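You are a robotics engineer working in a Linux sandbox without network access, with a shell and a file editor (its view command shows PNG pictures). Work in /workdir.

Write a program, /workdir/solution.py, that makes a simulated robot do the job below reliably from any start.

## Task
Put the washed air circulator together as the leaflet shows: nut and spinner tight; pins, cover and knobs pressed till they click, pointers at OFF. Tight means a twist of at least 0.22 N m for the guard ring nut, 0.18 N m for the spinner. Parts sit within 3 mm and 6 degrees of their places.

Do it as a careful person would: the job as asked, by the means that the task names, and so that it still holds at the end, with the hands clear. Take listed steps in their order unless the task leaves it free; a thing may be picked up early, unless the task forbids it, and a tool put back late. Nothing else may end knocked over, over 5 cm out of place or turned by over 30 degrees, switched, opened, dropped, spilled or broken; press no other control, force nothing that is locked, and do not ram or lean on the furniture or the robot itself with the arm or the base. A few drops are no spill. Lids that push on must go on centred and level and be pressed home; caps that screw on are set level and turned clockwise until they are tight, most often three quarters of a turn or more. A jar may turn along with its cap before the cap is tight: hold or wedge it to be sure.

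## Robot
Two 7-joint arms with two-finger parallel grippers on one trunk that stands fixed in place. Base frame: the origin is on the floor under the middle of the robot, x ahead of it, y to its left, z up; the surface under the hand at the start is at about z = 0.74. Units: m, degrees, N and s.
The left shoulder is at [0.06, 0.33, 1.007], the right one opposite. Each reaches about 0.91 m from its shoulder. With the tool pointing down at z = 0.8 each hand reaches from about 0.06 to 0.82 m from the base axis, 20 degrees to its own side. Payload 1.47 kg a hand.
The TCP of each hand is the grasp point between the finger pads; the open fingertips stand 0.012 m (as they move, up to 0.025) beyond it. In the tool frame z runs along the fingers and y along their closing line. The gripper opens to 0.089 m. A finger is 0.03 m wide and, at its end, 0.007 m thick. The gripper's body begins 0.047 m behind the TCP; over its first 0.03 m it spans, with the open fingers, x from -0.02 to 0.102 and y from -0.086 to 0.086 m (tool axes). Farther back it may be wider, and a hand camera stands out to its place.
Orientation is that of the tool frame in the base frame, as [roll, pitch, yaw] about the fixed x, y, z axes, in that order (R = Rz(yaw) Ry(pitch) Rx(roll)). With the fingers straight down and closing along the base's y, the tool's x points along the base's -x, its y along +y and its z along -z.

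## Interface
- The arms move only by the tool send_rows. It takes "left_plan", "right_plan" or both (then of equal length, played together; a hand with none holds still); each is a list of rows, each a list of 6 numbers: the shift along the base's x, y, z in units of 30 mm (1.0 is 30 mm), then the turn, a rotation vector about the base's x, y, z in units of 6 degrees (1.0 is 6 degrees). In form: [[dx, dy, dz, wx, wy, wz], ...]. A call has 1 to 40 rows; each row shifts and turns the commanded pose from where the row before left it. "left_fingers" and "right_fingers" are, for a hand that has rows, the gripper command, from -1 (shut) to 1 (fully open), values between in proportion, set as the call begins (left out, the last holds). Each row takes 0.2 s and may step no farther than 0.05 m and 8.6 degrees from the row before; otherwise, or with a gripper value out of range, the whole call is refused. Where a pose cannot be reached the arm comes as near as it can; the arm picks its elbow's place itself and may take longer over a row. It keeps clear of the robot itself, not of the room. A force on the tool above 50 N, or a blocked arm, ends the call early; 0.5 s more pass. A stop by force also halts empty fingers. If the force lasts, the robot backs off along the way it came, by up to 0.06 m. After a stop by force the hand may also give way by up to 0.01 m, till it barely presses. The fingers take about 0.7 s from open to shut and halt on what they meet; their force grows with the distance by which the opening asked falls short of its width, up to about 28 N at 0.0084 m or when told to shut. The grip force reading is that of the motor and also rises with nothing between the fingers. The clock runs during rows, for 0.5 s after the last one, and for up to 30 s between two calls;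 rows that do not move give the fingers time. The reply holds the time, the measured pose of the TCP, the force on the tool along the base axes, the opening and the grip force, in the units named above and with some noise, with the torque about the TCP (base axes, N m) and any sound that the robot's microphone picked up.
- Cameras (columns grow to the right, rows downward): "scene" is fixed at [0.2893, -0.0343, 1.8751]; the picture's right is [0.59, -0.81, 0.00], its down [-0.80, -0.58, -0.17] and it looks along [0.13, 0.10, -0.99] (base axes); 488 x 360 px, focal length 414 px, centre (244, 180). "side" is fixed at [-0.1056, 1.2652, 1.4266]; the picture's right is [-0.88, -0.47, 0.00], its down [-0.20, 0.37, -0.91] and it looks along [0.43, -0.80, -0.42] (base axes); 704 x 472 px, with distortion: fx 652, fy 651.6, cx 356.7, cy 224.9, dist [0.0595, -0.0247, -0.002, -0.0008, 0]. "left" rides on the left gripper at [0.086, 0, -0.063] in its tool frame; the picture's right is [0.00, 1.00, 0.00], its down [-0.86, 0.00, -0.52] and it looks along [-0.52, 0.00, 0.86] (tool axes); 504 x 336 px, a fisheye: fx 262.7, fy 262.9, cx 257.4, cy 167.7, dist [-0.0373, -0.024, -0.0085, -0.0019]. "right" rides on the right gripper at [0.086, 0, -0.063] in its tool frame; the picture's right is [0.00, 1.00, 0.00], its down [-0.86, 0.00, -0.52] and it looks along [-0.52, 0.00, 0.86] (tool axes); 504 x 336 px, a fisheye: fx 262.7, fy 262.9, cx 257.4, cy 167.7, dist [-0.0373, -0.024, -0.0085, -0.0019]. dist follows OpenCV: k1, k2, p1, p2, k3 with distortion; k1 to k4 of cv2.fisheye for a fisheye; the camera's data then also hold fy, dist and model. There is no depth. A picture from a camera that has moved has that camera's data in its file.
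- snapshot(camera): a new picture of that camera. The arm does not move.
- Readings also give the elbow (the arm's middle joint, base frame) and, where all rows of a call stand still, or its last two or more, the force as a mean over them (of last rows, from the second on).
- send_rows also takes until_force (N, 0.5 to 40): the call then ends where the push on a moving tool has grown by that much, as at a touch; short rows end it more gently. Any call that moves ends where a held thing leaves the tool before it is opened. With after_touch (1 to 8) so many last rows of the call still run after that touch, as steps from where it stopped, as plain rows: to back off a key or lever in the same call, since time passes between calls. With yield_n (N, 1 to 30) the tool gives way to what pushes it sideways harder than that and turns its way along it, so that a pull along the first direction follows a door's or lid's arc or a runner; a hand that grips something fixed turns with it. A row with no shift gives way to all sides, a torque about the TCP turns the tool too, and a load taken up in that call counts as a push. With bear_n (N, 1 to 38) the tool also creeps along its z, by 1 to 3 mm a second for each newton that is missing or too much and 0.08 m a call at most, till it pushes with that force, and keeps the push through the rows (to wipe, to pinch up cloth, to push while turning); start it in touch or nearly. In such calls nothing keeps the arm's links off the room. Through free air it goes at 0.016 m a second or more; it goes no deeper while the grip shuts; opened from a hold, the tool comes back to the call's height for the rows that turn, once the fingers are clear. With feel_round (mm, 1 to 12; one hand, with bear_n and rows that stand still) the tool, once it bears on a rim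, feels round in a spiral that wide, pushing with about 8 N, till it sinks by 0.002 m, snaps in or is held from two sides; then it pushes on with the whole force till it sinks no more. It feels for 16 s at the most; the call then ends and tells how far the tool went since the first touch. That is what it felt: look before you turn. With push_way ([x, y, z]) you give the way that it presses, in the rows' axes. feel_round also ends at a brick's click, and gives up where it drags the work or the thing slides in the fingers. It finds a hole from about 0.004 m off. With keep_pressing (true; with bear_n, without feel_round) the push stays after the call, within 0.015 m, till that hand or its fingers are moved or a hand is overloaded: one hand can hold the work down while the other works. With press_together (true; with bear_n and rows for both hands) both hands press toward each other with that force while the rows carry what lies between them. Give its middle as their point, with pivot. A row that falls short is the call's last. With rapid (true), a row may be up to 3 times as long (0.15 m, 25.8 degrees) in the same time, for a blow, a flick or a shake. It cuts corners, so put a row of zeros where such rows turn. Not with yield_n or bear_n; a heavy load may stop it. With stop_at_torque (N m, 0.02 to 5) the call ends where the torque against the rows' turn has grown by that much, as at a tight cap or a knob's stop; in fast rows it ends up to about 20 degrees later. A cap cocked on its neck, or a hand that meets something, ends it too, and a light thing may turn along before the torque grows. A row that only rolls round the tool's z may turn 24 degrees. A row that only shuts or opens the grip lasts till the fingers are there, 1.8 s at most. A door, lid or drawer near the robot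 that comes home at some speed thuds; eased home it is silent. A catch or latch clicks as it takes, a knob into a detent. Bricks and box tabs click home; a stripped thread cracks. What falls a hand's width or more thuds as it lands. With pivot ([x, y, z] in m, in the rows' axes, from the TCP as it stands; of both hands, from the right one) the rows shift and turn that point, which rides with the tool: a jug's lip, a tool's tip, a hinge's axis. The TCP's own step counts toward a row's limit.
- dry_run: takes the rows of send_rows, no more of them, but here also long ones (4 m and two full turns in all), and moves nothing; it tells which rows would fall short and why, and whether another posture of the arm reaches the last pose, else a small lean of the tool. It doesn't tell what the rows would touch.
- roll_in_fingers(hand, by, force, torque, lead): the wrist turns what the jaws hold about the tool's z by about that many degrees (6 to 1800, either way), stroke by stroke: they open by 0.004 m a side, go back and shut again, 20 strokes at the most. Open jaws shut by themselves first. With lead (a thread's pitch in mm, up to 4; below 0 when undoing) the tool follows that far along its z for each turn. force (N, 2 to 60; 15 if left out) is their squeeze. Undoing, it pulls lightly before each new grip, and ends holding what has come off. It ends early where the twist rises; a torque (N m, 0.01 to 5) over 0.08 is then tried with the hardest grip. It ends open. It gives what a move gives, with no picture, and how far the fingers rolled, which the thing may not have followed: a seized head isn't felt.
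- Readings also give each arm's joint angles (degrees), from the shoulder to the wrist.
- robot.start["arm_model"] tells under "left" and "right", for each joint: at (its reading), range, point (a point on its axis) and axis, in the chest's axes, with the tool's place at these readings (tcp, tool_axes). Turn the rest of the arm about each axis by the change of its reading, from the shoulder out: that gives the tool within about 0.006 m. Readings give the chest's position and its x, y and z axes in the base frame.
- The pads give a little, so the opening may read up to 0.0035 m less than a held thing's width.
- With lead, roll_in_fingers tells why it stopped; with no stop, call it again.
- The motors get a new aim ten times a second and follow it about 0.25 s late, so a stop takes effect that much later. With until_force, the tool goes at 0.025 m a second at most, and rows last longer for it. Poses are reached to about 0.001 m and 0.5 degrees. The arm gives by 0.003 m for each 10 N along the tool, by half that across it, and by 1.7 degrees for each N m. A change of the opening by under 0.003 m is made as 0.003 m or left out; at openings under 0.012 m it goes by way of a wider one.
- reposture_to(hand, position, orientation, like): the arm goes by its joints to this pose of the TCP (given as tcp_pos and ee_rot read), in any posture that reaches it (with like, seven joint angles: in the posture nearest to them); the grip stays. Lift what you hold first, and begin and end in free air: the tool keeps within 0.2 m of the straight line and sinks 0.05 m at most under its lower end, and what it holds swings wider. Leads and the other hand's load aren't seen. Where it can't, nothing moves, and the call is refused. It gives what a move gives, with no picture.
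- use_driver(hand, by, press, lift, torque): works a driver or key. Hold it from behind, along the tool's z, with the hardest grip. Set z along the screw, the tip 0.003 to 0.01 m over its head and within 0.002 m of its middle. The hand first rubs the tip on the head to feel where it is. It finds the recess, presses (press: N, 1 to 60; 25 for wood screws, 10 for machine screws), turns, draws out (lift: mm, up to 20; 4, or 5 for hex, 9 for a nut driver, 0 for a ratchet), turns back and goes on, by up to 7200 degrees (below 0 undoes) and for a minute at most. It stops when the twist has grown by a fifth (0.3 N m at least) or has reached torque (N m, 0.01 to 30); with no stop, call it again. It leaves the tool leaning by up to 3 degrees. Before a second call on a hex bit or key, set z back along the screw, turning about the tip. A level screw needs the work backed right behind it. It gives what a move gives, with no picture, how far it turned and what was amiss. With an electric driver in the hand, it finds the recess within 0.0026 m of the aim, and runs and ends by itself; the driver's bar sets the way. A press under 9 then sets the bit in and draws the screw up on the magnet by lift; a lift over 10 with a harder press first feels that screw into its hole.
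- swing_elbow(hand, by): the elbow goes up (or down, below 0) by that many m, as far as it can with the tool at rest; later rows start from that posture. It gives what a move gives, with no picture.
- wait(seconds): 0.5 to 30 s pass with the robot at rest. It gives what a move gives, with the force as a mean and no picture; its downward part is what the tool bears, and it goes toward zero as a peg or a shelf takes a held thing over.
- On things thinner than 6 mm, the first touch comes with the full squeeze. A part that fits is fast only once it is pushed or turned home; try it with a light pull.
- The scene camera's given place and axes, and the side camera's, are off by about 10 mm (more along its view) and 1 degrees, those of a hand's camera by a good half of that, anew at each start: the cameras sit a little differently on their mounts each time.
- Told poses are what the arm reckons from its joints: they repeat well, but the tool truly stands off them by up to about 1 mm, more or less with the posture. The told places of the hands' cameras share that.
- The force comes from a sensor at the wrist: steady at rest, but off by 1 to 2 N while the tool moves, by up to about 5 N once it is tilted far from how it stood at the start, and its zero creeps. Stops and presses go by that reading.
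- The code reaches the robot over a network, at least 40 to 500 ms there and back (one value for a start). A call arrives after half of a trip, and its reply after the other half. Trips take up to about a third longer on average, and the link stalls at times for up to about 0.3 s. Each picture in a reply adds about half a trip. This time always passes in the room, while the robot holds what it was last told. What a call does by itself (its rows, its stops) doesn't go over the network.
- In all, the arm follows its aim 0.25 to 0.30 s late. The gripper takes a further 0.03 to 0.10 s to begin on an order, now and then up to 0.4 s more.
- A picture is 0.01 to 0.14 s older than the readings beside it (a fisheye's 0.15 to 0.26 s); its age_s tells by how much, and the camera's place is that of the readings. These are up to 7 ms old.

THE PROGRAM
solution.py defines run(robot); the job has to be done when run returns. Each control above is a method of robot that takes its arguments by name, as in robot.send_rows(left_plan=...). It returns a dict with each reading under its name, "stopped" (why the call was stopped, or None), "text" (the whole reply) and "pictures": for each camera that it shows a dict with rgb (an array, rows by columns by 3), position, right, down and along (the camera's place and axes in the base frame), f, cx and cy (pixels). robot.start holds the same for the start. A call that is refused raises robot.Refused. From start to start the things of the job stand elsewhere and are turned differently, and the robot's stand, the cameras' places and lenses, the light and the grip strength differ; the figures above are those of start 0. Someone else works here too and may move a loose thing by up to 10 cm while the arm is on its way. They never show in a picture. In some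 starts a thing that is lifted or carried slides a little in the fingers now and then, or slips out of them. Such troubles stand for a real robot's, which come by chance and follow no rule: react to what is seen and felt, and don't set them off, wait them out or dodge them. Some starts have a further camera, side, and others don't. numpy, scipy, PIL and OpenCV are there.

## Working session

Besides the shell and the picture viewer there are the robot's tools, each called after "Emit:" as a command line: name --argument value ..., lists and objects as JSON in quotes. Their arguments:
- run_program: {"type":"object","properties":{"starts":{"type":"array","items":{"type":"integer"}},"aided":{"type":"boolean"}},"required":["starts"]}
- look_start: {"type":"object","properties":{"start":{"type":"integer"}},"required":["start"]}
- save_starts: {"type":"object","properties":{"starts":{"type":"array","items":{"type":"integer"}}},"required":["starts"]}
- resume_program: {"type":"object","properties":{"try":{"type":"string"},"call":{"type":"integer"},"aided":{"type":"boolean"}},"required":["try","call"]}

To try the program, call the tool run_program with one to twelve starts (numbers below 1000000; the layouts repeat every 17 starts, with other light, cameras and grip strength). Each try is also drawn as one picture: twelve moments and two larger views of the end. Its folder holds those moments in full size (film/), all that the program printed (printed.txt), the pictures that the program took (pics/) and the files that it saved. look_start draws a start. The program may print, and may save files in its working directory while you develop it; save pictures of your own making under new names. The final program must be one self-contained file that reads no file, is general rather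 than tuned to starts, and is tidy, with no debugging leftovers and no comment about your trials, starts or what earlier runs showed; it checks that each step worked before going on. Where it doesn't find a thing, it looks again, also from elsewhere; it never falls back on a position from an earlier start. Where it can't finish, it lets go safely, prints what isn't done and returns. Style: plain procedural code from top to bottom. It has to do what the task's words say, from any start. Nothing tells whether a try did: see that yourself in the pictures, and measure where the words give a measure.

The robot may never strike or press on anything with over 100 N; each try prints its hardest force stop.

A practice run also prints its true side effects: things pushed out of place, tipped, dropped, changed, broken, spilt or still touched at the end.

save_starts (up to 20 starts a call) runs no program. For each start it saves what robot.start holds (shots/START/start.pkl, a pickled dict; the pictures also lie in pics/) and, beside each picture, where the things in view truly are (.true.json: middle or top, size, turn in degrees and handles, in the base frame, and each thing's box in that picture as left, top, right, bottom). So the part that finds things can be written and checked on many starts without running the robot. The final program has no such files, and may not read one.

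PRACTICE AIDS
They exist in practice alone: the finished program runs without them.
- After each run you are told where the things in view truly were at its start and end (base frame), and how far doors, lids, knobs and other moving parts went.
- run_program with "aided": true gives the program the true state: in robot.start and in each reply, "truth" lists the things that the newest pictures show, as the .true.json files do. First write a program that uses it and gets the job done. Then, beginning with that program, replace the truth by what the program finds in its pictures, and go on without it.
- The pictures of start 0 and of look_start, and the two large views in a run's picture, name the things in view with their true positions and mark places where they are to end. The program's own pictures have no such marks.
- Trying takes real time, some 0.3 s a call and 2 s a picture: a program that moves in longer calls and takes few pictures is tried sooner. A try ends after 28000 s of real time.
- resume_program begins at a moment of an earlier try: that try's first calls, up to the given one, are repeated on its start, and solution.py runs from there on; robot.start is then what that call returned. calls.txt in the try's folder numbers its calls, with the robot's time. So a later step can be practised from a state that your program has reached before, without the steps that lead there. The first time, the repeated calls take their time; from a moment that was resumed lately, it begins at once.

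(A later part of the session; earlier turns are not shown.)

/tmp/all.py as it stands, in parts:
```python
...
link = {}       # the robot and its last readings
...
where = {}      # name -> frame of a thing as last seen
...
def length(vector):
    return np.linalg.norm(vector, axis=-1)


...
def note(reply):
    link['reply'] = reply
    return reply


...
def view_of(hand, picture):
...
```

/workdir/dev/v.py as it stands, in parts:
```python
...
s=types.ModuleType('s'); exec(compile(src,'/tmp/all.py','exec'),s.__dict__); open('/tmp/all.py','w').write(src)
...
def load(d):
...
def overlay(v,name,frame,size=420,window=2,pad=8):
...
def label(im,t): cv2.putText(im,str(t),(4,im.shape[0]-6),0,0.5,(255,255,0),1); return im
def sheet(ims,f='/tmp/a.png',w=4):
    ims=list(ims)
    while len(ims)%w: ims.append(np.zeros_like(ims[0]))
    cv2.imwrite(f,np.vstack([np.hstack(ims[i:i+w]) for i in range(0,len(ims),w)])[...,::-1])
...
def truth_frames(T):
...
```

```bash
cd /workdir/runs; for s in 0 1 3; do echo == $s; grep -v "^  \|^Trace" 019_start$s/log.txt | tail -14 | cut -c1-250; done; grep -v " \. " 019_start14/log.txt | cut -c1-200 | grep -v "fit tray"
```

```text
== 0
<run_path>.Setback: the right arm was stopped on its way: stopped (right hand): the arm was blocked (forearm on something outside); the commanded pose is now the measured one

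== 1
 115.4 #68     . send l 2  (0.4369 0.0068 0.8150 s-48 l-0) F [0.2, 0.1, -0.2] Tz 0.0 o 0.0425 q3 1 q7 -6  
 115.4 #69     fit knob 1 moved [ 0.4 -0.4  0. ] share 0.63 err [-0.4 -0.   0.2] true [0.438, 0.007, 0.748] yaw -78.0/-78 tilt 0/0
 117.1 #70     . send l 3  (0.4371 0.0069 0.8001 s-54 l0) F [0.2, 0.1, -0.5] Tz 0.0 o 0.0425 q3 2 q7 -13  
 120.1 #71     . send l 11 {'until_force': 5} (0.4371 0.0069 0.7699 s-54 l0) F [0.3, 0.1, -0.1] Tz 0.0 o 0.0425 q3 2 q7 -12  
 121.3 #72     . send l 1 {'left_fingers': -1.0} (0.4370 0.0070 0.7700 s-54 l0) F [0.06, 0.16, 0.06] Tz 0.0 o 0.0267 q3 2 q7 -12  
 121.3 #72     > regard left
 121.3 #73      fit knob 1 moved [-0.3 -1.2  0. ] share 0.15 err [-0.7 -0.2 -0.7] true [0.438, 0.006, 0.749] yaw -78.0/-84 tilt 0/0
 121.3 #73      ! regard Setback('the knob does not sit right in the fingers')
 121.3 #73     ! pick Setback('the knob does not sit right in the fingers')
 121.3 #73    ! install Setback('the knob does not sit right in the fingers')
 121.3 #73   ! fit_knob Setback('the knob does not sit right in the fingers')
 121.3 #73  Traceback (most recent call last):
<run_path>.Setback: the knob does not sit right in the fingers

== 3
 107.2 #65     . send l 2  (0.5483 -0.1082 0.8187 s-84 l-0) F [-0.1, 0.3, 0.2] Tz 0.01 o 0.0423 q3 2 q7 -41  
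 107.2 #66     fit knob 1 moved [1.4 0.3 0. ] share 0.57 err [ 1.1 -0.3  0.2] true [0.549, -0.106, 0.752] yaw -122.0/-114 tilt 0/0
 109.3 #67     . send l 6  (0.5499 -0.1061 0.8045 s-100 l0) F [0.0, 0.3, 0.0] Tz 0.01 o 0.0423 q3 5 q7 -56  
 112.1 #68     . send l 11 {'until_force': 5} (0.5499 -0.1053 0.7748 s-100 l0) F [0.1, 0.0, 0.3] Tz 0.01 o 0.0423 q3 5 q7 -56  
 113.4 #69     . send l 1 {'left_fingers': -1.0} (0.5522 -0.1059 0.7778 s-100 l0) F [0.75, 0.22, 3.15] Tz 0.01 o 0.0273 q3 5 q7 -56  
 113.4 #69     > regard left
 113.4 #70      fit knob 1 moved [ 2.9  0.9 -0. ] share 0.21 err [ 1.   0.6 -0.8] true [0.552, -0.106, 0.753] yaw -121.0/-130 tilt 4/0
 113.4 #70      ! regard Setback('the knob does not sit right in the fingers')
 113.4 #70     ! pick Setback('the knob does not sit right in the fingers')
 113.4 #70    ! install Setback('the knob does not sit right in the fingers')
 113.4 #70   ! fit_knob Setback('the knob does not sit right in the fingers')
 113.4 #70  Traceback (most recent call last):
<run_path>.Setback: the knob does not sit right in the fingers

   0.0 #0  > calibrate left
  36.9 #23   fit body moved [ 4.3 -0.9  0. ] share 0.85 err [-0.1  0.2  0.5] true [0.695, 0.09, 0.82] yaw -90.0/-90 tilt 0/0
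  36.9 #23    mount [-1.9 -3.5 -8.8 -7.3  8.9  1.4]
  36.9 #23  > survey left
  42.7 #26    seen rear guard(4,347) impeller(-103,201)
  42.7 #26  > calibrate right
  78.7 #47   fit body moved [-4.8  7.5  0. ] share 0.81 err [-0.2  0.7  0.5] true [0.695, 0.09, 0.82] yaw -90.0/-90 tilt 0/0
  78.7 #47    mount [ -8.3   2.1 -12.2  -0.9   5.9   2.5]
  78.7 #47  > survey right
  88.1 #54    seen rear guard(3,346) front guard(22,-342) impeller(-104,200) cover(-75,-147) spinner(16,-182) knob 1(-119,-253) knob 2(-170,-98) nut(75,-169) pin 1(-121,-303) pin 2(-122,-337) pin 3(-1
  88.1 #54  > fit_knob 1
  88.1 #54   > find knob 1
  88.1 #54    > survey right 0
 100.0 #60      seen rear guard(3,346) front guard(22,-343) impeller(-104,200) cover(-75,-147) spinner(17,-182) knob 1(-170,-98) knob 2(-119,-253) nut(75,-170) pin 1(-122,-337) pin 2(-121,-303) pin 3(
 100.0 #60   > install knob 1 0.01
 100.0 #60    choose knob 1 cost 0.53 right (0.5492 -0.0066 0.7733 s99 l16) (0.6155 0.1362 0.8013 s30 l16)
 100.0 #60    > pick right knob 1 0.0268 0.042
 111.7 #64     fit knob 1 moved [-0.1 -0.4  0. ] share 0.91 err [0.2 0.2 0.2] true [0.549, -0.008, 0.748] yaw -15.0/-21 tilt 0/0
 118.0 #67     > regard right
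 118.0 #68      fit knob 1 moved [ 0.2 -0.9  0. ] share 0.46 err [-0.6 -0.6 -0.7] true [0.55, -0.008, 0.749] yaw -15.0/-14 tilt 0/0
 118.0 #68       in hand [-11.   -0.7  32. ] err [-0.6 -0.6 -0.8] true [0.55, -0.008, 0.749] yaw -15.0/-7 tilt 0/0
 120.0 #69    > insert right 0.01 0.002
 124.5 #70     > regard right
 124.5 #71      fit knob 1 moved [ 0.2 -0.1  0. ] share 0.89 err [-0.3  0.  -0.2] true [0.616, 0.136, 0.795] yaw -111.0/-90 tilt 1/0
 124.5 #71       in hand [-10.9  -0.5  32. ] err [-0.3  0.  -0.2] true [0.616, 0.136, 0.795] yaw -111.0/-105 tilt 1/0
 132.0 #74    > let_go right 0.042
 134.8 #76   > press knob 1
 162.6 #95  > fit_knob 2
 162.6 #95   > find knob 2
 162.6 #95    > survey right 0
 175.1 #103      seen rear guard(3,346) front guard(22,-342) impeller(-104,200) cover(-75,-147) spinner(16,-181) knob 2(-119,-253) nut(75,-169) pin 1(-122,-336) pin 2(-130,-395) pin 3(-120,-331)
 175.1 #103   > install knob 2 0.01
 175.1 #103    choose knob 2 cost 0.19 right (0.6012 -0.1627 0.7760 s-53 l8) (0.6149 0.0463 0.8000 s75 l8)
 175.1 #103    > pick right knob 2 0.0268 0.042
 185.1 #107     fit knob 2 moved [0.5 0.4 0. ] share 0.91 err [0.4 1.1 0.2] true [0.601, -0.163, 0.752] yaw 35.0/-218 tilt 0/0
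 196.3 #110     > regard right
 196.3 #111      fit knob 2 moved [-0.6  0.7  0. ] share 0.47 err [-0.2  1.8 -0.7] true [0.601, -0.163, 0.753] yaw 35.0/33 tilt 0/0
 196.3 #111       in hand [-5.1  1.2 33.9] err [-0.2  1.8 -0.7] true [0.601, -0.163, 0.753] yaw 35.0/49 tilt 0/0
 198.5 #112    > insert right 0.01 0.002
 209.0 #114     > regard right
 209.0 #115      fit knob 2 moved [-1.   1.2  0. ] share 0.72 err [-0.6  0.7 -0.6] true [0.614, 0.045, 0.796] yaw -105.0/-90 tilt 0/0
 209.0 #115       in hand [-4.6 -0.2 34. ] err [-0.6  0.7 -0.6] true [0.614, 0.045, 0.796] yaw -105.0/-93 tilt 0/0
 216.7 #118    > let_go right 0.042
 219.5 #120   > press knob 2
 244.7 #137  > fit_rear_guard
 244.7 #137   > find rear guard
 244.7 #137    > survey left 0
 249.5 #141      seen rear guard(3,347) front guard(22,-342) impeller(-104,200) cover(-75,-147) spinner(16,-181) nut(75,-169) pin 1(-122,-336) pin 2(-130,-395) pin 3(-120,-331)
 249.5 #141   > install rear guard 0.018
 249.5 #141    choose rear guard cost 0.01 left (0.6616 0.4980 0.8010 s45 l0) (0.6591 0.1516 0.8970 s45 l0)
 249.5 #141    > pick left rear guard 0.0075 0.022
 256.2 #145     fit rear guard moved [ 0.1 -0.5  0. ] share 0.73 err [ 0.  -0.   0.5] true [0.727, 0.437, 0.764] yaw -90.0/-90 tilt 0/0
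 262.3 #148     > regard left
 262.3 #149      fit rear guard moved [0.5 1.3 1.7] share 0.70 err [0.4 1.  2.2] true [0.727, 0.437, 0.764] yaw -90.0/-89 tilt 0/1
 262.3 #149       in hand [ 0.9 85.2 55.4] err [0.4 1.  2.2] true [0.727, 0.437, 0.764] yaw -90.0/-89 tilt 0/1
 264.5 #150    > insert left 0.018 0.002
 271.2 #151     > regard left
 271.2 #152      fit rear guard moved [-0.  -0.2 -0.3] share 0.69 err [0.5 0.8 1.5] true [0.724, 0.09, 0.884] yaw -90.0/-89 tilt 1/1
 271.2 #152       in hand [ 0.7 85.3 55.7] err [0.5 0.8 1.5] true [0.724, 0.09, 0.884] yaw -90.0/-89 tilt 1/1
 277.0 #154    > let_go left 0.022
 279.8 #156  > fit_nut
 279.8 #156   > find nut
 279.8 #156    > survey right 0
 292.1 #165      seen front guard(22,-343) impeller(-104,200) cover(-75,-147) spinner(16,-182) nut(75,-170) pin 1(-119,-335) pin 2(-127,-394)
 292.1 #165   > install nut 0.008
 292.1 #165    choose nut cost 0.68 right (0.7893 -0.0804 0.7733 s15 l40) (0.7149 0.0879 0.8793 s30 l40)
 292.1 #165    > pick right nut 0.049 0.062
 302.3 #169     fit nut moved [-0.7 -0.6  0. ] share 0.58 err [-0.9  0.5  0. ] true [0.795, -0.08, 0.751] yaw -90.0/-90 tilt 0/0
 308.9 #172     > regard right
 308.9 #173      fit nut moved [-0.  -0.6  0. ] share 0.40 err [-0.9 -0.1  0. ] true [0.795, -0.08, 0.751] yaw -90.0/-90 tilt 0/0
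 308.9 #173       in hand [-15.8   0.3  26.7] err [-0.9 -0.1  0. ] true [0.795, -0.08, 0.751] yaw -90.0/-90 tilt 0/0
 311.0 #174    > insert right 0.008 0.002
 316.2 #175     > regard right
 316.2 #176      fit nut moved [ 0.4 -0.2 -0. ] share 0.52 err [-0.9 -0.6 -0. ] true [0.721, 0.091, 0.874] yaw -75.0/-75 tilt 0/0
 316.2 #176       in hand [-15.5   0.7  26.9] err [-0.9 -0.6 -0. ] true [0.721, 0.091, 0.874] yaw -75.0/-75 tilt 0/0
 337.9 #179    > let_go right 0.062
 341.1 #181   > tighten nut 0.0013 0.109 0.42
 583.1 #273  > fit_impeller
 583.1 #273   > find impeller
 583.1 #273    > survey left 0
 588.6 #277      seen front guard(22,-343) impeller(-104,200) cover(-75,-147) spinner(16,-182) pin 1(-119,-335) pin 2(-127,-394)
 588.6 #277   > install impeller 0.037
 588.6 #277    choose impeller cost 0.30 left (0.6168 0.2906 0.7881 s-0 l16) (0.7207 0.0905 0.9081 s-15 l16)
 588.6 #277    > pick left impeller 0.038 0.05
 594.4 #281     fit impeller moved [-0.4  0.4  0. ] share 0.94 err [-0.3 -0.   0. ] true [0.619, 0.291, 0.757] yaw -90.0/-90 tilt 0/0
 600.6 #284     > regard left
 600.6 #285      fit impeller moved [-0.  -0.6  0. ] share 0.74 err [-0.3 -0.6  0. ] true [0.619, 0.291, 0.757] yaw -90.0/-90 tilt 0/0
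 600.6 #285       in hand [-13.3   0.2  42.3] err [-0.3 -0.6 -0. ] true [0.619, 0.291, 0.757] yaw -90.0/-90 tilt 0/0
 602.7 #286    > insert left 0.037 0.002
 608.0 #287     > regard left
 608.0 #288      fit impeller moved [-0.4 -0.1 -0. ] share 0.70 err [-0.6 -0.3  0.1] true [0.724, 0.09, 0.922] yaw -105.0/-105 tilt 0/0
 608.0 #288       in hand [-13.6   0.4  42.2] err [-0.6 -0.3  0.1] true [0.724, 0.09, 0.922] yaw -105.0/-105 tilt 0/0
 618.5 #291    > let_go left 0.05
 621.3 #293  > fit_spinner
 621.3 #293   > find spinner
 621.3 #293    > survey right 0
 633.7 #302      seen front guard(23,-343) cover(-75,-147) spinner(17,-182) pin 1(-119,-336) pin 2(-127,-394) pin 3(-119,-301)
 633.7 #302   > install spinner 0.004 0.0015
 633.7 #302    choose spinner cost 0.67 right (0.7304 -0.0945 0.7768 s30 l40) (0.7138 0.0873 0.9298 s30 l40)
 633.7 #302    > pick right spinner 0.029 0.044
 642.2 #306     fit spinner moved [-1.1 -0.3  0. ] share 0.92 err [-0.7  0.7  0. ] true [0.736, -0.092, 0.753] yaw -4.0/-90 tilt 0/0
 648.8 #309     > regard right
 648.8 #310      fit spinner moved [-0.2  0.6  0. ] share 0.83 err [-0.8  0.3  0. ] true [0.736, -0.091, 0.753] yaw -4.0/-90 tilt 0/0
 648.8 #310       in hand [-15.6  -0.4  30.5] err [-0.8  0.3  0. ] true [0.736, -0.091, 0.753] yaw -4.0/-90 tilt 0/0
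 650.9 #311    > insert right 0.004 0.0015
 655.7 #312     > regard right
 655.7 #313      fit spinner moved [-0.5 -0.1  0. ] share 0.83 err [-0.8  0.6  0.4] true [0.72, 0.09, 0.918] yaw -4.0/-90 tilt 0/0
 655.7 #313       in hand [-15.9  -0.5  30.2] err [-0.8  0.6  0.4] true [0.72, 0.09, 0.918] yaw -4.0/-90 tilt 0/0
 659.6 #315    > let_go right 0.044
 662.5 #317   > tighten spinner 0.0012 0.155 0.33
 906.0 #420  > fit_front_guard
 906.0 #420   > find front guard
 906.0 #420    > survey right 0
 918.6 #428      seen front guard(22,-342) cover(-75,-147) pin 1(-119,-335) pin 2(-127,-393) pin 3(-120,-300)
 918.6 #428   > install front guard 0.005
 918.6 #428    choose front guard cost 0.91 right (0.7359 -0.2531 0.8161 s15 l40) (0.7137 0.0891 0.9481 s15 l40)
 918.6 #428    > pick right front guard 0.0412 0.056
 925.4 #432     fit front guard moved [-0.6 -1.   0. ] share 0.89 err [-0.7  0.5  0. ] true [0.733, -0.253, 0.771] yaw -90.0/-90 tilt 0/0
 932.2 #435     > regard right
 932.2 #436      fit front guard moved [-0.3  0.4  0.4] share 0.88 err [-1.   0.8  0.4] true [0.733, -0.253, 0.771] yaw -90.0/-90 tilt 0/0
 932.2 #436       in hand [-42.1  -0.3  58.2] err [-1.   0.8  0.4] true [0.733, -0.253, 0.771] yaw -90.0/-90 tilt 0/0
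 934.3 #437    > insert right 0.005 0.002
 940.9 #438     > regard right
 940.9 #439      fit front guard moved [-1.  -0.4 -6.9] share 0.89 err [-0.2  0.6  0.2] true [0.711, 0.09, 0.909] yaw -90.0/-90 tilt 1/1
 940.9 #439       in hand [-47.4  -0.1  62.7] err [-0.2  0.6  0.2] true [0.711, 0.09, 0.909] yaw -90.0/-90 tilt 1/1
 944.8 #441    > let_go right 0.056
 947.8 #443  > fit_cover
 947.8 #443   > find cover
 947.8 #443    > survey right 0
 955.4 #450      seen cover(-75,-147) pin 1(-120,-336) pin 2(-120,-301) pin 3(-127,-394)
 955.4 #450   > install cover 0.006 0.004
 955.4 #450    choose cover cost 0.46 left (0.6451 -0.0575 0.7797 s-75 l16) (0.7209 0.0904 0.9597 s-15 l16)
 955.4 #450    > pick left cover 0.042 0.055
 969.1 #457     fit cover moved [-0.1  0.   0. ] share 0.88 err [-0.3  0.6  0. ] true [0.645, -0.057, 0.753] yaw 52.0/-90 tilt 0/0
 976.5 #460     > regard left
 976.5 #461      fit cover moved [ 0.  -0.7  0. ] share 0.61 err [-0.3 -0.1  0. ] true [0.645, -0.057, 0.753] yaw 52.0/-90 tilt 0/0
 976.5 #461       in hand [-10.2   0.6  34.5] err [-0.3 -0.1  0. ] true [0.645, -0.057, 0.753] yaw 52.0/-90 tilt 0/0
 978.6 #462    > insert left 0.006 0.004
 984.0 #463     > regard left
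 984.0 #464      fit cover moved [-0.4 -0.1  0. ] share 0.81 err [-0.7 -0.   0.2] true [0.72, 0.09, 0.946] yaw 113.0/-30 tilt 0/0
 984.0 #464       in hand [-10.5   0.7  34.4] err [-0.7 -0.   0.2] true [0.72, 0.09, 0.946] yaw 113.0/-30 tilt 0/0
 988.0 #466    > let_go left 0.055
 990.8 #468   > press cover
```

```bash
cd /workdir/runs; tail -22 019_start0/log.txt | head -8 | cut -c1-250; f=019_start14/log.txt; awk '$1>124 && $1<163' $f | cut -c1-200;  awk '$1>316 && $1<372' $f | cut -c1-330;  awk '$1>545 && $1<584' $f | cut -c1-200
```

```text
  96.4 #57   . repo r 0  (0.3936 -0.1281 0.9589 s32 l25) F [-0.1, -0.7, 1.2] Tz 0.05 o 0.0888 q3 5 q7 -5 stopped (right hand): the arm was blocked (forearm on something outside); the commanded pose is now the measured one {'the right forearm leant on
  96.4 #57   ! survey Setback('the right arm was stopped on its way: stopped (right hand): the arm was blocked (forearm on something outside); the commanded pose is now the measured one')
  96.4 #57  Traceback (most recent call last):
  File "solution.py", line 1065, in run
    try: dev_run(DevRobot(robot))
         ~~~~~~~^^^^^^^^^^^^^^^^^
  File "solution.py", line 984, in run
    survey(hand)
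 124.5 #70     . send r 18  (0.6172 0.1362 0.8204 s23 l16) F [-0.1, -0.1, -0.1] Tz 0.01 o 0.026 q3 -23 q7 10  
 124.5 #70     > regard right
 124.5 #71      fit knob 1 moved [ 0.2 -0.1  0. ] share 0.89 err [-0.3  0.  -0.2] true [0.616, 0.136, 0.795] yaw -111.0/-90 tilt 1/0
 124.5 #71       in hand [-10.9  -0.5  32. ] err [-0.3  0.  -0.2] true [0.616, 0.136, 0.795] yaw -111.0/-105 tilt 1/0
 126.8 #72     . send r 5  (0.6161 0.1370 0.8153 s37 l16) F [0.1, 0.1, -0.1] Tz 0.01 o 0.026 q3 -17 q7 -6  
 128.8 #73     . send r 11 {'until_force': 4} (0.6163 0.1367 0.8109 s37 l16) F [-0.3, -0.3, 0.0] Tz 0.01 o 0.026 q3 -16 q7 -6 stopped in row 6 (right hand): the force on the tool changed by as much as
 132.0 #74     . send r 3 {'bear_n': 8, 'feel_round': 4, 'push_way': [0, 0, -1]} (0.6155 0.1361 0.8015 s37 l16) F [-1.73, -1.29, 4.78] Tz 0.0 o 0.026 q3 -16 q7 -6 stopped in row 3 (right hand): it san
 132.0 #74    > let_go right 0.042
 133.2 #75     . send r 1 {'right_fingers': -0.05405405405405406} (0.6156 0.1362 0.8014 s37 l16) F [-0.1, 0.23, 0.21] Tz 0.0 o 0.0423 q3 -16 q7 -6  
 134.8 #76     . send r 4  (0.6158 0.1360 0.8315 s37 l16) F [0.2, 0.1, -0.2] Tz 0.01 o 0.0423 q3 -17 q7 -5  
 134.8 #76   > press knob 1
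 136.7 #77    . send r 1  (0.6173 0.1354 0.8517 s37 l16) F [-0.2, 0.1, -0.1] Tz 0.01 o 0.0423 q3 -17 q7 -5  
 140.0 #78    . repo r 0  (0.3999 -0.3005 0.9994 s5 l5) F [-0.1, 0.2, -0.1] Tz 0.01 o 0.0423 q3 0 q7 -0  
 141.2 #79    . send r 2  (0.4002 -0.2994 1.0005 s5 l5) F [-0.1, 0.1, -0.2] Tz 0.01 o 0.0423 q3 0 q7 0  
 142.8 #80    . send l 1 {'left_fingers': -1.0} (0.3804 0.5002 1.0002 s25 l5) F [-0.72, 0.16, 0.22] Tz -0.01 o 0.0 q3 -0 q7 -3  
 144.9 #81    . repo l 0  (0.6152 0.1351 0.8313 s-75 l0) F [-0.2, 0.0, 0.2] Tz -0.01 o 0.0 q3 0 q7 -56  
 146.1 #82    . send l 2  (0.6144 0.1371 0.8206 s-75 l-0) F [-0.3, 0.0, 0.4] Tz 0.0 o 0.0 q3 0 q7 -56  
 147.3 #83    . send l 2  (0.6150 0.1357 0.8145 s-75 l-0) F [-0.7, 0.2, 0.2] Tz 0.0 o 0.0 q3 0 q7 -55  
 148.5 #84    . send l 2  (0.6150 0.1357 0.8146 s-75 l0) F [-0.6, 0.16, 0.18] Tz 0.0 o 0.0 q3 0 q7 -55  
 150.4 #85    . send l 5 {'until_force': 3} (0.6150 0.1351 0.8091 s-75 l-0) F [-0.6, 0.2, 0.4] Tz 0.0 o 0.0 q3 0 q7 -55 stopped in row 5 (left hand): the force on the tool changed by as much as was as
 151.6 #86    . send l 2  (0.6153 0.1349 0.8090 s-75 l-0) F [-1.2, 0.5, 3.4] Tz 0.01 o 0.0 q3 0 q7 -55  
 152.8 #87    . send l 2  (0.6153 0.1349 0.8090 s-75 l-0) F [-1.9, 0.6, 6.2] Tz 0.0 o 0.0 q3 0 q7 -55  
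 154.0 #88    . send l 2  (0.6153 0.1349 0.8089 s-75 l-0) F [-3.8, 1.2, 9.6] Tz 0.0 o 0.0 q3 0 q7 -55  
 155.2 #89    . send l 2  (0.6151 0.1350 0.8089 s-75 l0) F [-1.1, 0.2, 11.1] Tz 0.0 o 0.0 q3 0 q7 -55  
 156.4 #90    . send l 2  (0.6152 0.1350 0.8088 s-75 l0) F [-2.7, 0.6, 14.3] Tz -0.01 o 0.0 q3 0 q7 -55  
 157.6 #91    . send l 2  (0.6151 0.1350 0.8088 s-75 l0) F [-2.7, 0.6, 16.7] Tz 0.0 o 0.0 q3 0 q7 -55  
 158.8 #92    . send l 2  (0.6151 0.1350 0.8087 s-75 l0) F [-4.0, 2.1, 20.0] Tz 0.0 o 0.0 q3 0 q7 -55  
 159.9 #93    . send l 2  (0.6149 0.1351 0.8086 s-75 l1) F [-3.0, 0.8, 21.5] Tz 0.0 o 0.0 q3 0 q7 -55  
 161.1 #94    . send l 2  (0.6146 0.1351 0.8079 s-75 l1) F [-1.5, 0.1, 21.8] Tz -0.01 o 0.0 q3 0 q7 -55  {'heard': 'snap'}
 162.6 #95    . send l 3  (0.6085 0.1377 0.8111 s-75 l0) F [-0.3, 0.1, 0.2] Tz 0.01 o 0.0 q3 1 q7 -55  
 162.6 #95  > fit_knob 2
 162.6 #95   > find knob 2
 162.6 #95    > survey right 0
 316.2 #175     . send r 21  (0.7152 0.0884 0.8976 s30 l40) F [0.1, 0.2, -0.4] Tz 0.02 o 0.0484 q3 3 q7 11  
 316.2 #175     > regard right
 316.2 #176      fit nut moved [ 0.4 -0.2 -0. ] share 0.52 err [-0.9 -0.6 -0. ] true [0.721, 0.091, 0.874] yaw -75.0/-75 tilt 0/0
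 316.2 #176       in hand [-15.5   0.7  26.9] err [-0.9 -0.6 -0. ] true [0.721, 0.091, 0.874] yaw -75.0/-75 tilt 0/0
 317.9 #177     . send r 2  (0.7149 0.0886 0.8912 s30 l40) F [0.0, 0.2, -0.2] Tz 0.0 o 0.0484 q3 2 q7 11  
 320.1 #178     . send r 9 {'until_force': 4} (0.7149 0.0881 0.8866 s30 l40) F [0.1, -0.2, -0.4] Tz -0.01 o 0.0484 q3 2 q7 11 stopped in row 7 (right hand): the force on the tool changed by as much as was asked; the commanded pose now lies on the row's line, as far along as t 
 337.9 #179     . send r 3 {'bear_n': 8, 'feel_round': 4, 'push_way': [0, 0, -1]} (0.7115 0.0824 0.8804 s30 l41) F [0.01, -0.82, 7.0] Tz 0.0 o 0.0484 q3 0 q7 12  {'the right tool went since the first touch': [-0.0034, -0.0055, -0.0003]}
 337.9 #179    > let_go right 0.062
 339.5 #180     . send r 1 {'right_fingers': 0.39639639639639634} (0.7116 0.0824 0.8806 s30 l41) F [0.17, 0.09, -0.18] Tz 0.0 o 0.0624 q3 0 q7 12  
 341.1 #181     . send r 4  (0.7083 0.0840 0.9007 s30 l40) F [0.1, 0.3, -0.2] Tz 0.0 o 0.0624 q3 2 q7 12  
 341.1 #181   > tighten nut 0.0013 0.109 0.42
 342.4 #182    . send r 2  (0.7084 0.0829 0.9405 s30 l40) F [-0.3, 0.3, -0.4] Tz -0.02 o 0.0624 q3 3 q7 11  
 344.9 #183    . repo r 0  (0.3998 -0.3000 0.9997 s5 l5) F [0.0, 0.3, 0.0] Tz 0.01 o 0.0624 q3 -0 q7 -0  
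 346.1 #184    . send r 2  (0.3998 -0.2999 1.0006 s5 l5) F [0.2, 0.2, -0.1] Tz 0.01 o 0.0624 q3 -0 q7 0  
 347.5 #185    . send l 1 {'left_fingers': 0.39639639639639634} (0.3794 0.5004 0.9999 s25 l5) F [-0.33, -0.01, 0.31] Tz 0.0 o 0.062 q3 -1 q7 -3  
 351.2 #186    . repo l 0  (0.7091 0.0956 0.9529 s50 l5) F [-0.2, 0.0, 0.3] Tz 0.0 o 0.062 q3 1 q7 72  
 353.6 #187    . send l 4  (0.7195 0.0900 0.9044 s50 l5) F [-0.3, -0.2, 0.3] Tz 0.0 o 0.062 q3 1 q7 73  
 356.6 #188    . send l 11 {'until_force': 6} (0.7196 0.0903 0.8747 s50 l5) F [-0.4, -0.4, 0.5] Tz 0.01 o 0.062 q3 1 q7 74  
 357.8 #189    . send l 2  (0.7203 0.0910 0.8727 s50 l5) F [-0.4, -0.4, 0.4] Tz 0.01 o 0.062 q3 1 q7 73  
 359.7 #190    . send l 1 {'left_fingers': -1.0} (0.7205 0.0901 0.8731 s50 l5) F [0.14, -0.71, 0.32] Tz 0.0 o 0.0496 q3 1 q7 73  
 366.9 #191    . send l 18 {'stop_at_torque': 0.12} (0.7175 0.0856 0.8726 s-90 l5) F [-3.9, -3.4, 0.1] Tz 0.04 o 0.0496 q3 27 q7 -64  
 368.5 #192    . send l 1 {'left_fingers': 0.39639639639639634} (0.7175 0.0855 0.8726 s-90 l5) F [-0.24, -0.14, 0.07] Tz 0.01 o 0.0616 q3 27 q7 -64  
 548.8 #256    . send l 18 {'stop_at_torque': 0.12} (0.7191 0.0917 0.8735 s-90 l5) F [-4.6, 2.6, 1.0] Tz 0.04 o 0.05 q3 18 q7 -67  
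 550.4 #257    . send l 1 {'left_fingers': 0.39639639639639634} (0.7191 0.0917 0.8736 s-90 l5) F [-0.38, -0.36, 0.25] Tz 0.01 o 0.062 q3 18 q7 -67  
 555.1 #258    . send l 19  (0.7203 0.0908 0.8743 s50 l5) F [0.0, -0.6, 0.6] Tz 0.01 o 0.062 q3 -10 q7 70  
 556.3 #259    . send l 2  (0.7190 0.0911 0.8727 s50 l5) F [-0.5, -0.4, 0.3] Tz 0.0 o 0.062 q3 -10 q7 70  
 558.0 #260    . send l 1 {'left_fingers': -1.0} (0.7187 0.0913 0.8728 s50 l5) F [-4.03, 1.13, 1.28] Tz -0.03 o 0.0488 q3 -10 q7 70  
 562.5 #261    . send l 18 {'stop_at_torque': 0.12} (0.7192 0.0922 0.8724 s-90 l5) F [-3.0, 2.4, 0.8] Tz 0.04 o 0.0488 q3 18 q7 -67  
 564.2 #262    . send l 1 {'left_fingers': 0.39639639639639634} (0.7193 0.0922 0.8725 s-90 l5) F [-0.39, -0.1, 0.4] Tz 0.01 o 0.062 q3 18 q7 -67  
 568.8 #263    . send l 19  (0.7197 0.0910 0.8727 s50 l5) F [-0.3, 0.0, 0.1] Tz 0.0 o 0.062 q3 -10 q7 70  
 569.9 #264    . send l 2  (0.7203 0.0907 0.8733 s50 l5) F [-0.2, -0.5, 0.3] Tz 0.0 o 0.062 q3 -10 q7 70  
 571.9 #265    . send l 1 {'left_fingers': -1.0} (0.7196 0.0919 0.8737 s50 l5) F [-3.42, 1.83, 1.13] Tz 0.0 o 0.0492 q3 -10 q7 70  
 574.3 #266    . send l 18 {'stop_at_torque': 0.12} (0.7198 0.0918 0.8734 s-4 l5) F [1.1, -0.1, 0.3] Tz -0.15 o 0.0492 q3 1 q7 17 stopped in row 9 (left hand): the torque grew by the amount asked; the
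 575.5 #267    . send l 2  (0.7198 0.0918 0.8734 s-5 l5) F [-0.2, -0.4, 0.2] Tz 0.2 o 0.0492 q3 1 q7 16  
 576.7 #268    . send l 2  (0.7198 0.0918 0.8734 s-6 l5) F [-0.4, -0.7, 0.3] Tz 0.24 o 0.0492 q3 1 q7 15  
 577.9 #269    . send l 2  (0.7198 0.0918 0.8734 s-8 l5) F [-0.4, -0.5, 0.0] Tz 0.4 o 0.0492 q3 2 q7 14  
 579.1 #270    . send l 2  (0.7198 0.0918 0.8734 s-9 l5) F [-0.5, 0.0, 0.3] Tz 0.19 o 0.0492 q3 2 q7 12  
 580.3 #271    . send l 2  (0.7198 0.0918 0.8734 s-11 l5) F [-0.5, -1.2, 0.1] Tz 0.56 o 0.0492 q3 2 q7 11  
 581.5 #272    . send l 1 {'left_fingers': 0.39639639639639634} (0.7198 0.0918 0.8734 s-11 l5) F [-0.29, -0.35, 0.04] Tz 0.0 o 0.0624 q3 2 q7 10  
 583.1 #273    . send l 4  (0.7195 0.0920 0.9038 s-11 l5) F [0.1, -0.3, 0.2] Tz 0.01 o 0.0624 q3 2 q7 10  
 583.1 #273  > fit_impeller
 583.1 #273   > find impeller
 583.1 #273    > survey left 0
```

```bash
cd /workdir; cat >> dev/v.py <<'E'
def loadp(d):
    if not os.path.exists(d): d=glob.glob('/workdir/runs/%03d_start%s'%(int(d.split(':')[0]),d.split(':')[1]))[0]
    S=int(d.rstrip('/').split('start')[-1]); s.link['robot']=types.SimpleNamespace(start=pickle.load(open(f'/workdir/shots/{S%17}/start.pkl','rb')))
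    P={}
    with open(d+'/snaps.pks','rb') as f:
        while True:
            try: p=pickle.load(f)
            except EOFError: break
            P[p['call']]=p
    return P
def use(p):
    p=dict(p,rgb=cv2.imdecode(p['rgb'],1)); s.note(p['read']); v=s.view_of(p['hand'],p); v['raw']=p['rgb']
    for k in ('mount','where','held','anchor','fixed'): getattr(s,k).clear(); getattr(s,k).update(p[k])
    return v
def nearest_truth(v,k,F):
    G=[g for kk,g,_ in truth_frames(v['truth'] or []) if kk==k]
    return min(G,key=lambda g:s.length((g-F)[:3,3])) if G else None
E
cat > dev/sh.py <<'E'
# python sh.py RUN:START call call ...   raw pictures
from v import *
ims=[]; P=None
for a in sys.argv[1:]:
    if ':' in a: P=loadp(a); r=a; continue
    if a=='z': Z=1; continue
    v=use(P[int(a)]); im=np.clip(v['raw']*min(2.5,235/np.percentile(v['raw'],99)),0,255).astype(np.uint8)[::-1,::-1]
    if 'z' in sys.argv: im=cv2.resize(im[20:188,120:372],None,fx=2,fy=2,interpolation=cv2.INTER_CUBIC)
    ims.append(label(np.ascontiguousarray(im),r+' #'+a))
sheet(ims,w=min(3,len(ims)))
E
cd dev; grep " \. " ../runs/019_start0/log.txt | tail -5 | cut -c1-420; python - <<'E'
from v import *
P=loadp('19:14')
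for c,p in P.items():
    if c>60: print(c,[(t['centre'][:2],t['yaw']) for t in p['truth'] if t['name'] in('fan body',)],end=' ')
ims=[]
for r,c in (('19:1',69),('19:1',73),('19:3',66),('19:3',70),('19:14',64),('19:14',68),('19:14',71),('19:14',115)):
    v=use(loadp(r)[c]); h=v['hand']; F=s.load(h) if h in s.held else s.where['knob 1']
    G=nearest_truth(v,'knob',F); ims.append(label(overlay(v,'knob',G,380,2,25),f'{r} {c}'))
sheet(ims)
E
```

```text
  86.5 #51   . send r 4  (0.4517 0.0977 0.9308 s-74 l-5) F [0.3, 0.0, 0.3] Tz 0.01 o 0.0888 q3 -0 q7 117  
  88.9 #53   . send r 1  (0.4515 0.0976 0.9404 s-74 l-5) F [0.2, 0.1, 0.2] Tz 0.01 o 0.0888 q3 -0 q7 118  
  92.3 #54   . repo r 0  (0.3845 -0.0429 0.9542 s41 l25) F [0.0, -0.3, 0.8] Tz 0.02 o 0.0888 q3 1 q7 -0  
  93.6 #55   . send r 2  (0.3852 -0.0436 0.9557 s41 l25) F [-0.2, -0.2, 0.7] Tz 0.02 o 0.0888 q3 1 q7 -0  
  96.4 #57   . repo r 0  (0.3936 -0.1281 0.9589 s32 l25) F [-0.1, -0.7, 1.2] Tz 0.05 o 0.0888 q3 5 q7 -5 stopped (right hand): the arm was blocked (forearm on something outside); the commanded pose is now the measured one {'the right forearm leant on something, up to 50 N': '', 'hardest press of base, trunk or arm so far': '36 N', 'stopped (right hand)': 'the arm was blocked (forearm on something outside); the comman
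64 [([0.695, 0.09], -90.0)] 68 [([0.695, 0.09], -90.0)] 71 [([0.695, 0.09], -90.0)] 100 [([0.695, 0.09], -90.0)] 103 [([0.695, 0.09], -90.0)] 107 [([0.695, 0.09], -90.0)] 111 [([0.695, 0.09], -90.0)] 115 [([0.695, 0.09], -90.0)] 141 [([0.695, 0.09], -90.0)] 145 [([0.695, 0.09], -90.0)] 149 [([0.695, 0.09], -90.0)] 152 [([0.695, 0.09], -90.0)] 162 [([0.695, 0.09], -90.0)] 165 [([0.695, 0.09], -90.0)] 169 [([0.695, 0.09], -90.0)] 173 [([0.695, 0.09], -90.0)] 176 [([0.695, 0.09], -90.0)] 277 [([0.695, 0.092], -90.0)] 281 [([0.695, 0.092], -90.0)] 285 [([0.695, 0.092], -90.0)] 288 [([0.695, 0.092], -90.0)] 299 [([0.695, 0.092], -90.0)] 302 [([0.695, 0.092], -90.0)] 306 [([0.695, 0.092], -90.0)] 310 [([0.695, 0.092], -90.0)] 313 [([0.695, 0.092], -90.0)] 425 [([0.695, 0.092], -95.0)] 428 [([0.695, 0.092], -95.0)] 432 [([0.695, 0.092], -95.0)] 436 [([0.695, 0.092], -95.0)] 439 [([0.695, 0.092], -95.0)] 447 [([0.695, 0.092], -95.0)] 450 [([0.695, 0.092], -95.0)] 457 [([0.695, 0.092], -95.0)] 461 [([0.695, 0.092], -95.0)] 464 [([0.695, 0.092], -95.0)] 
```

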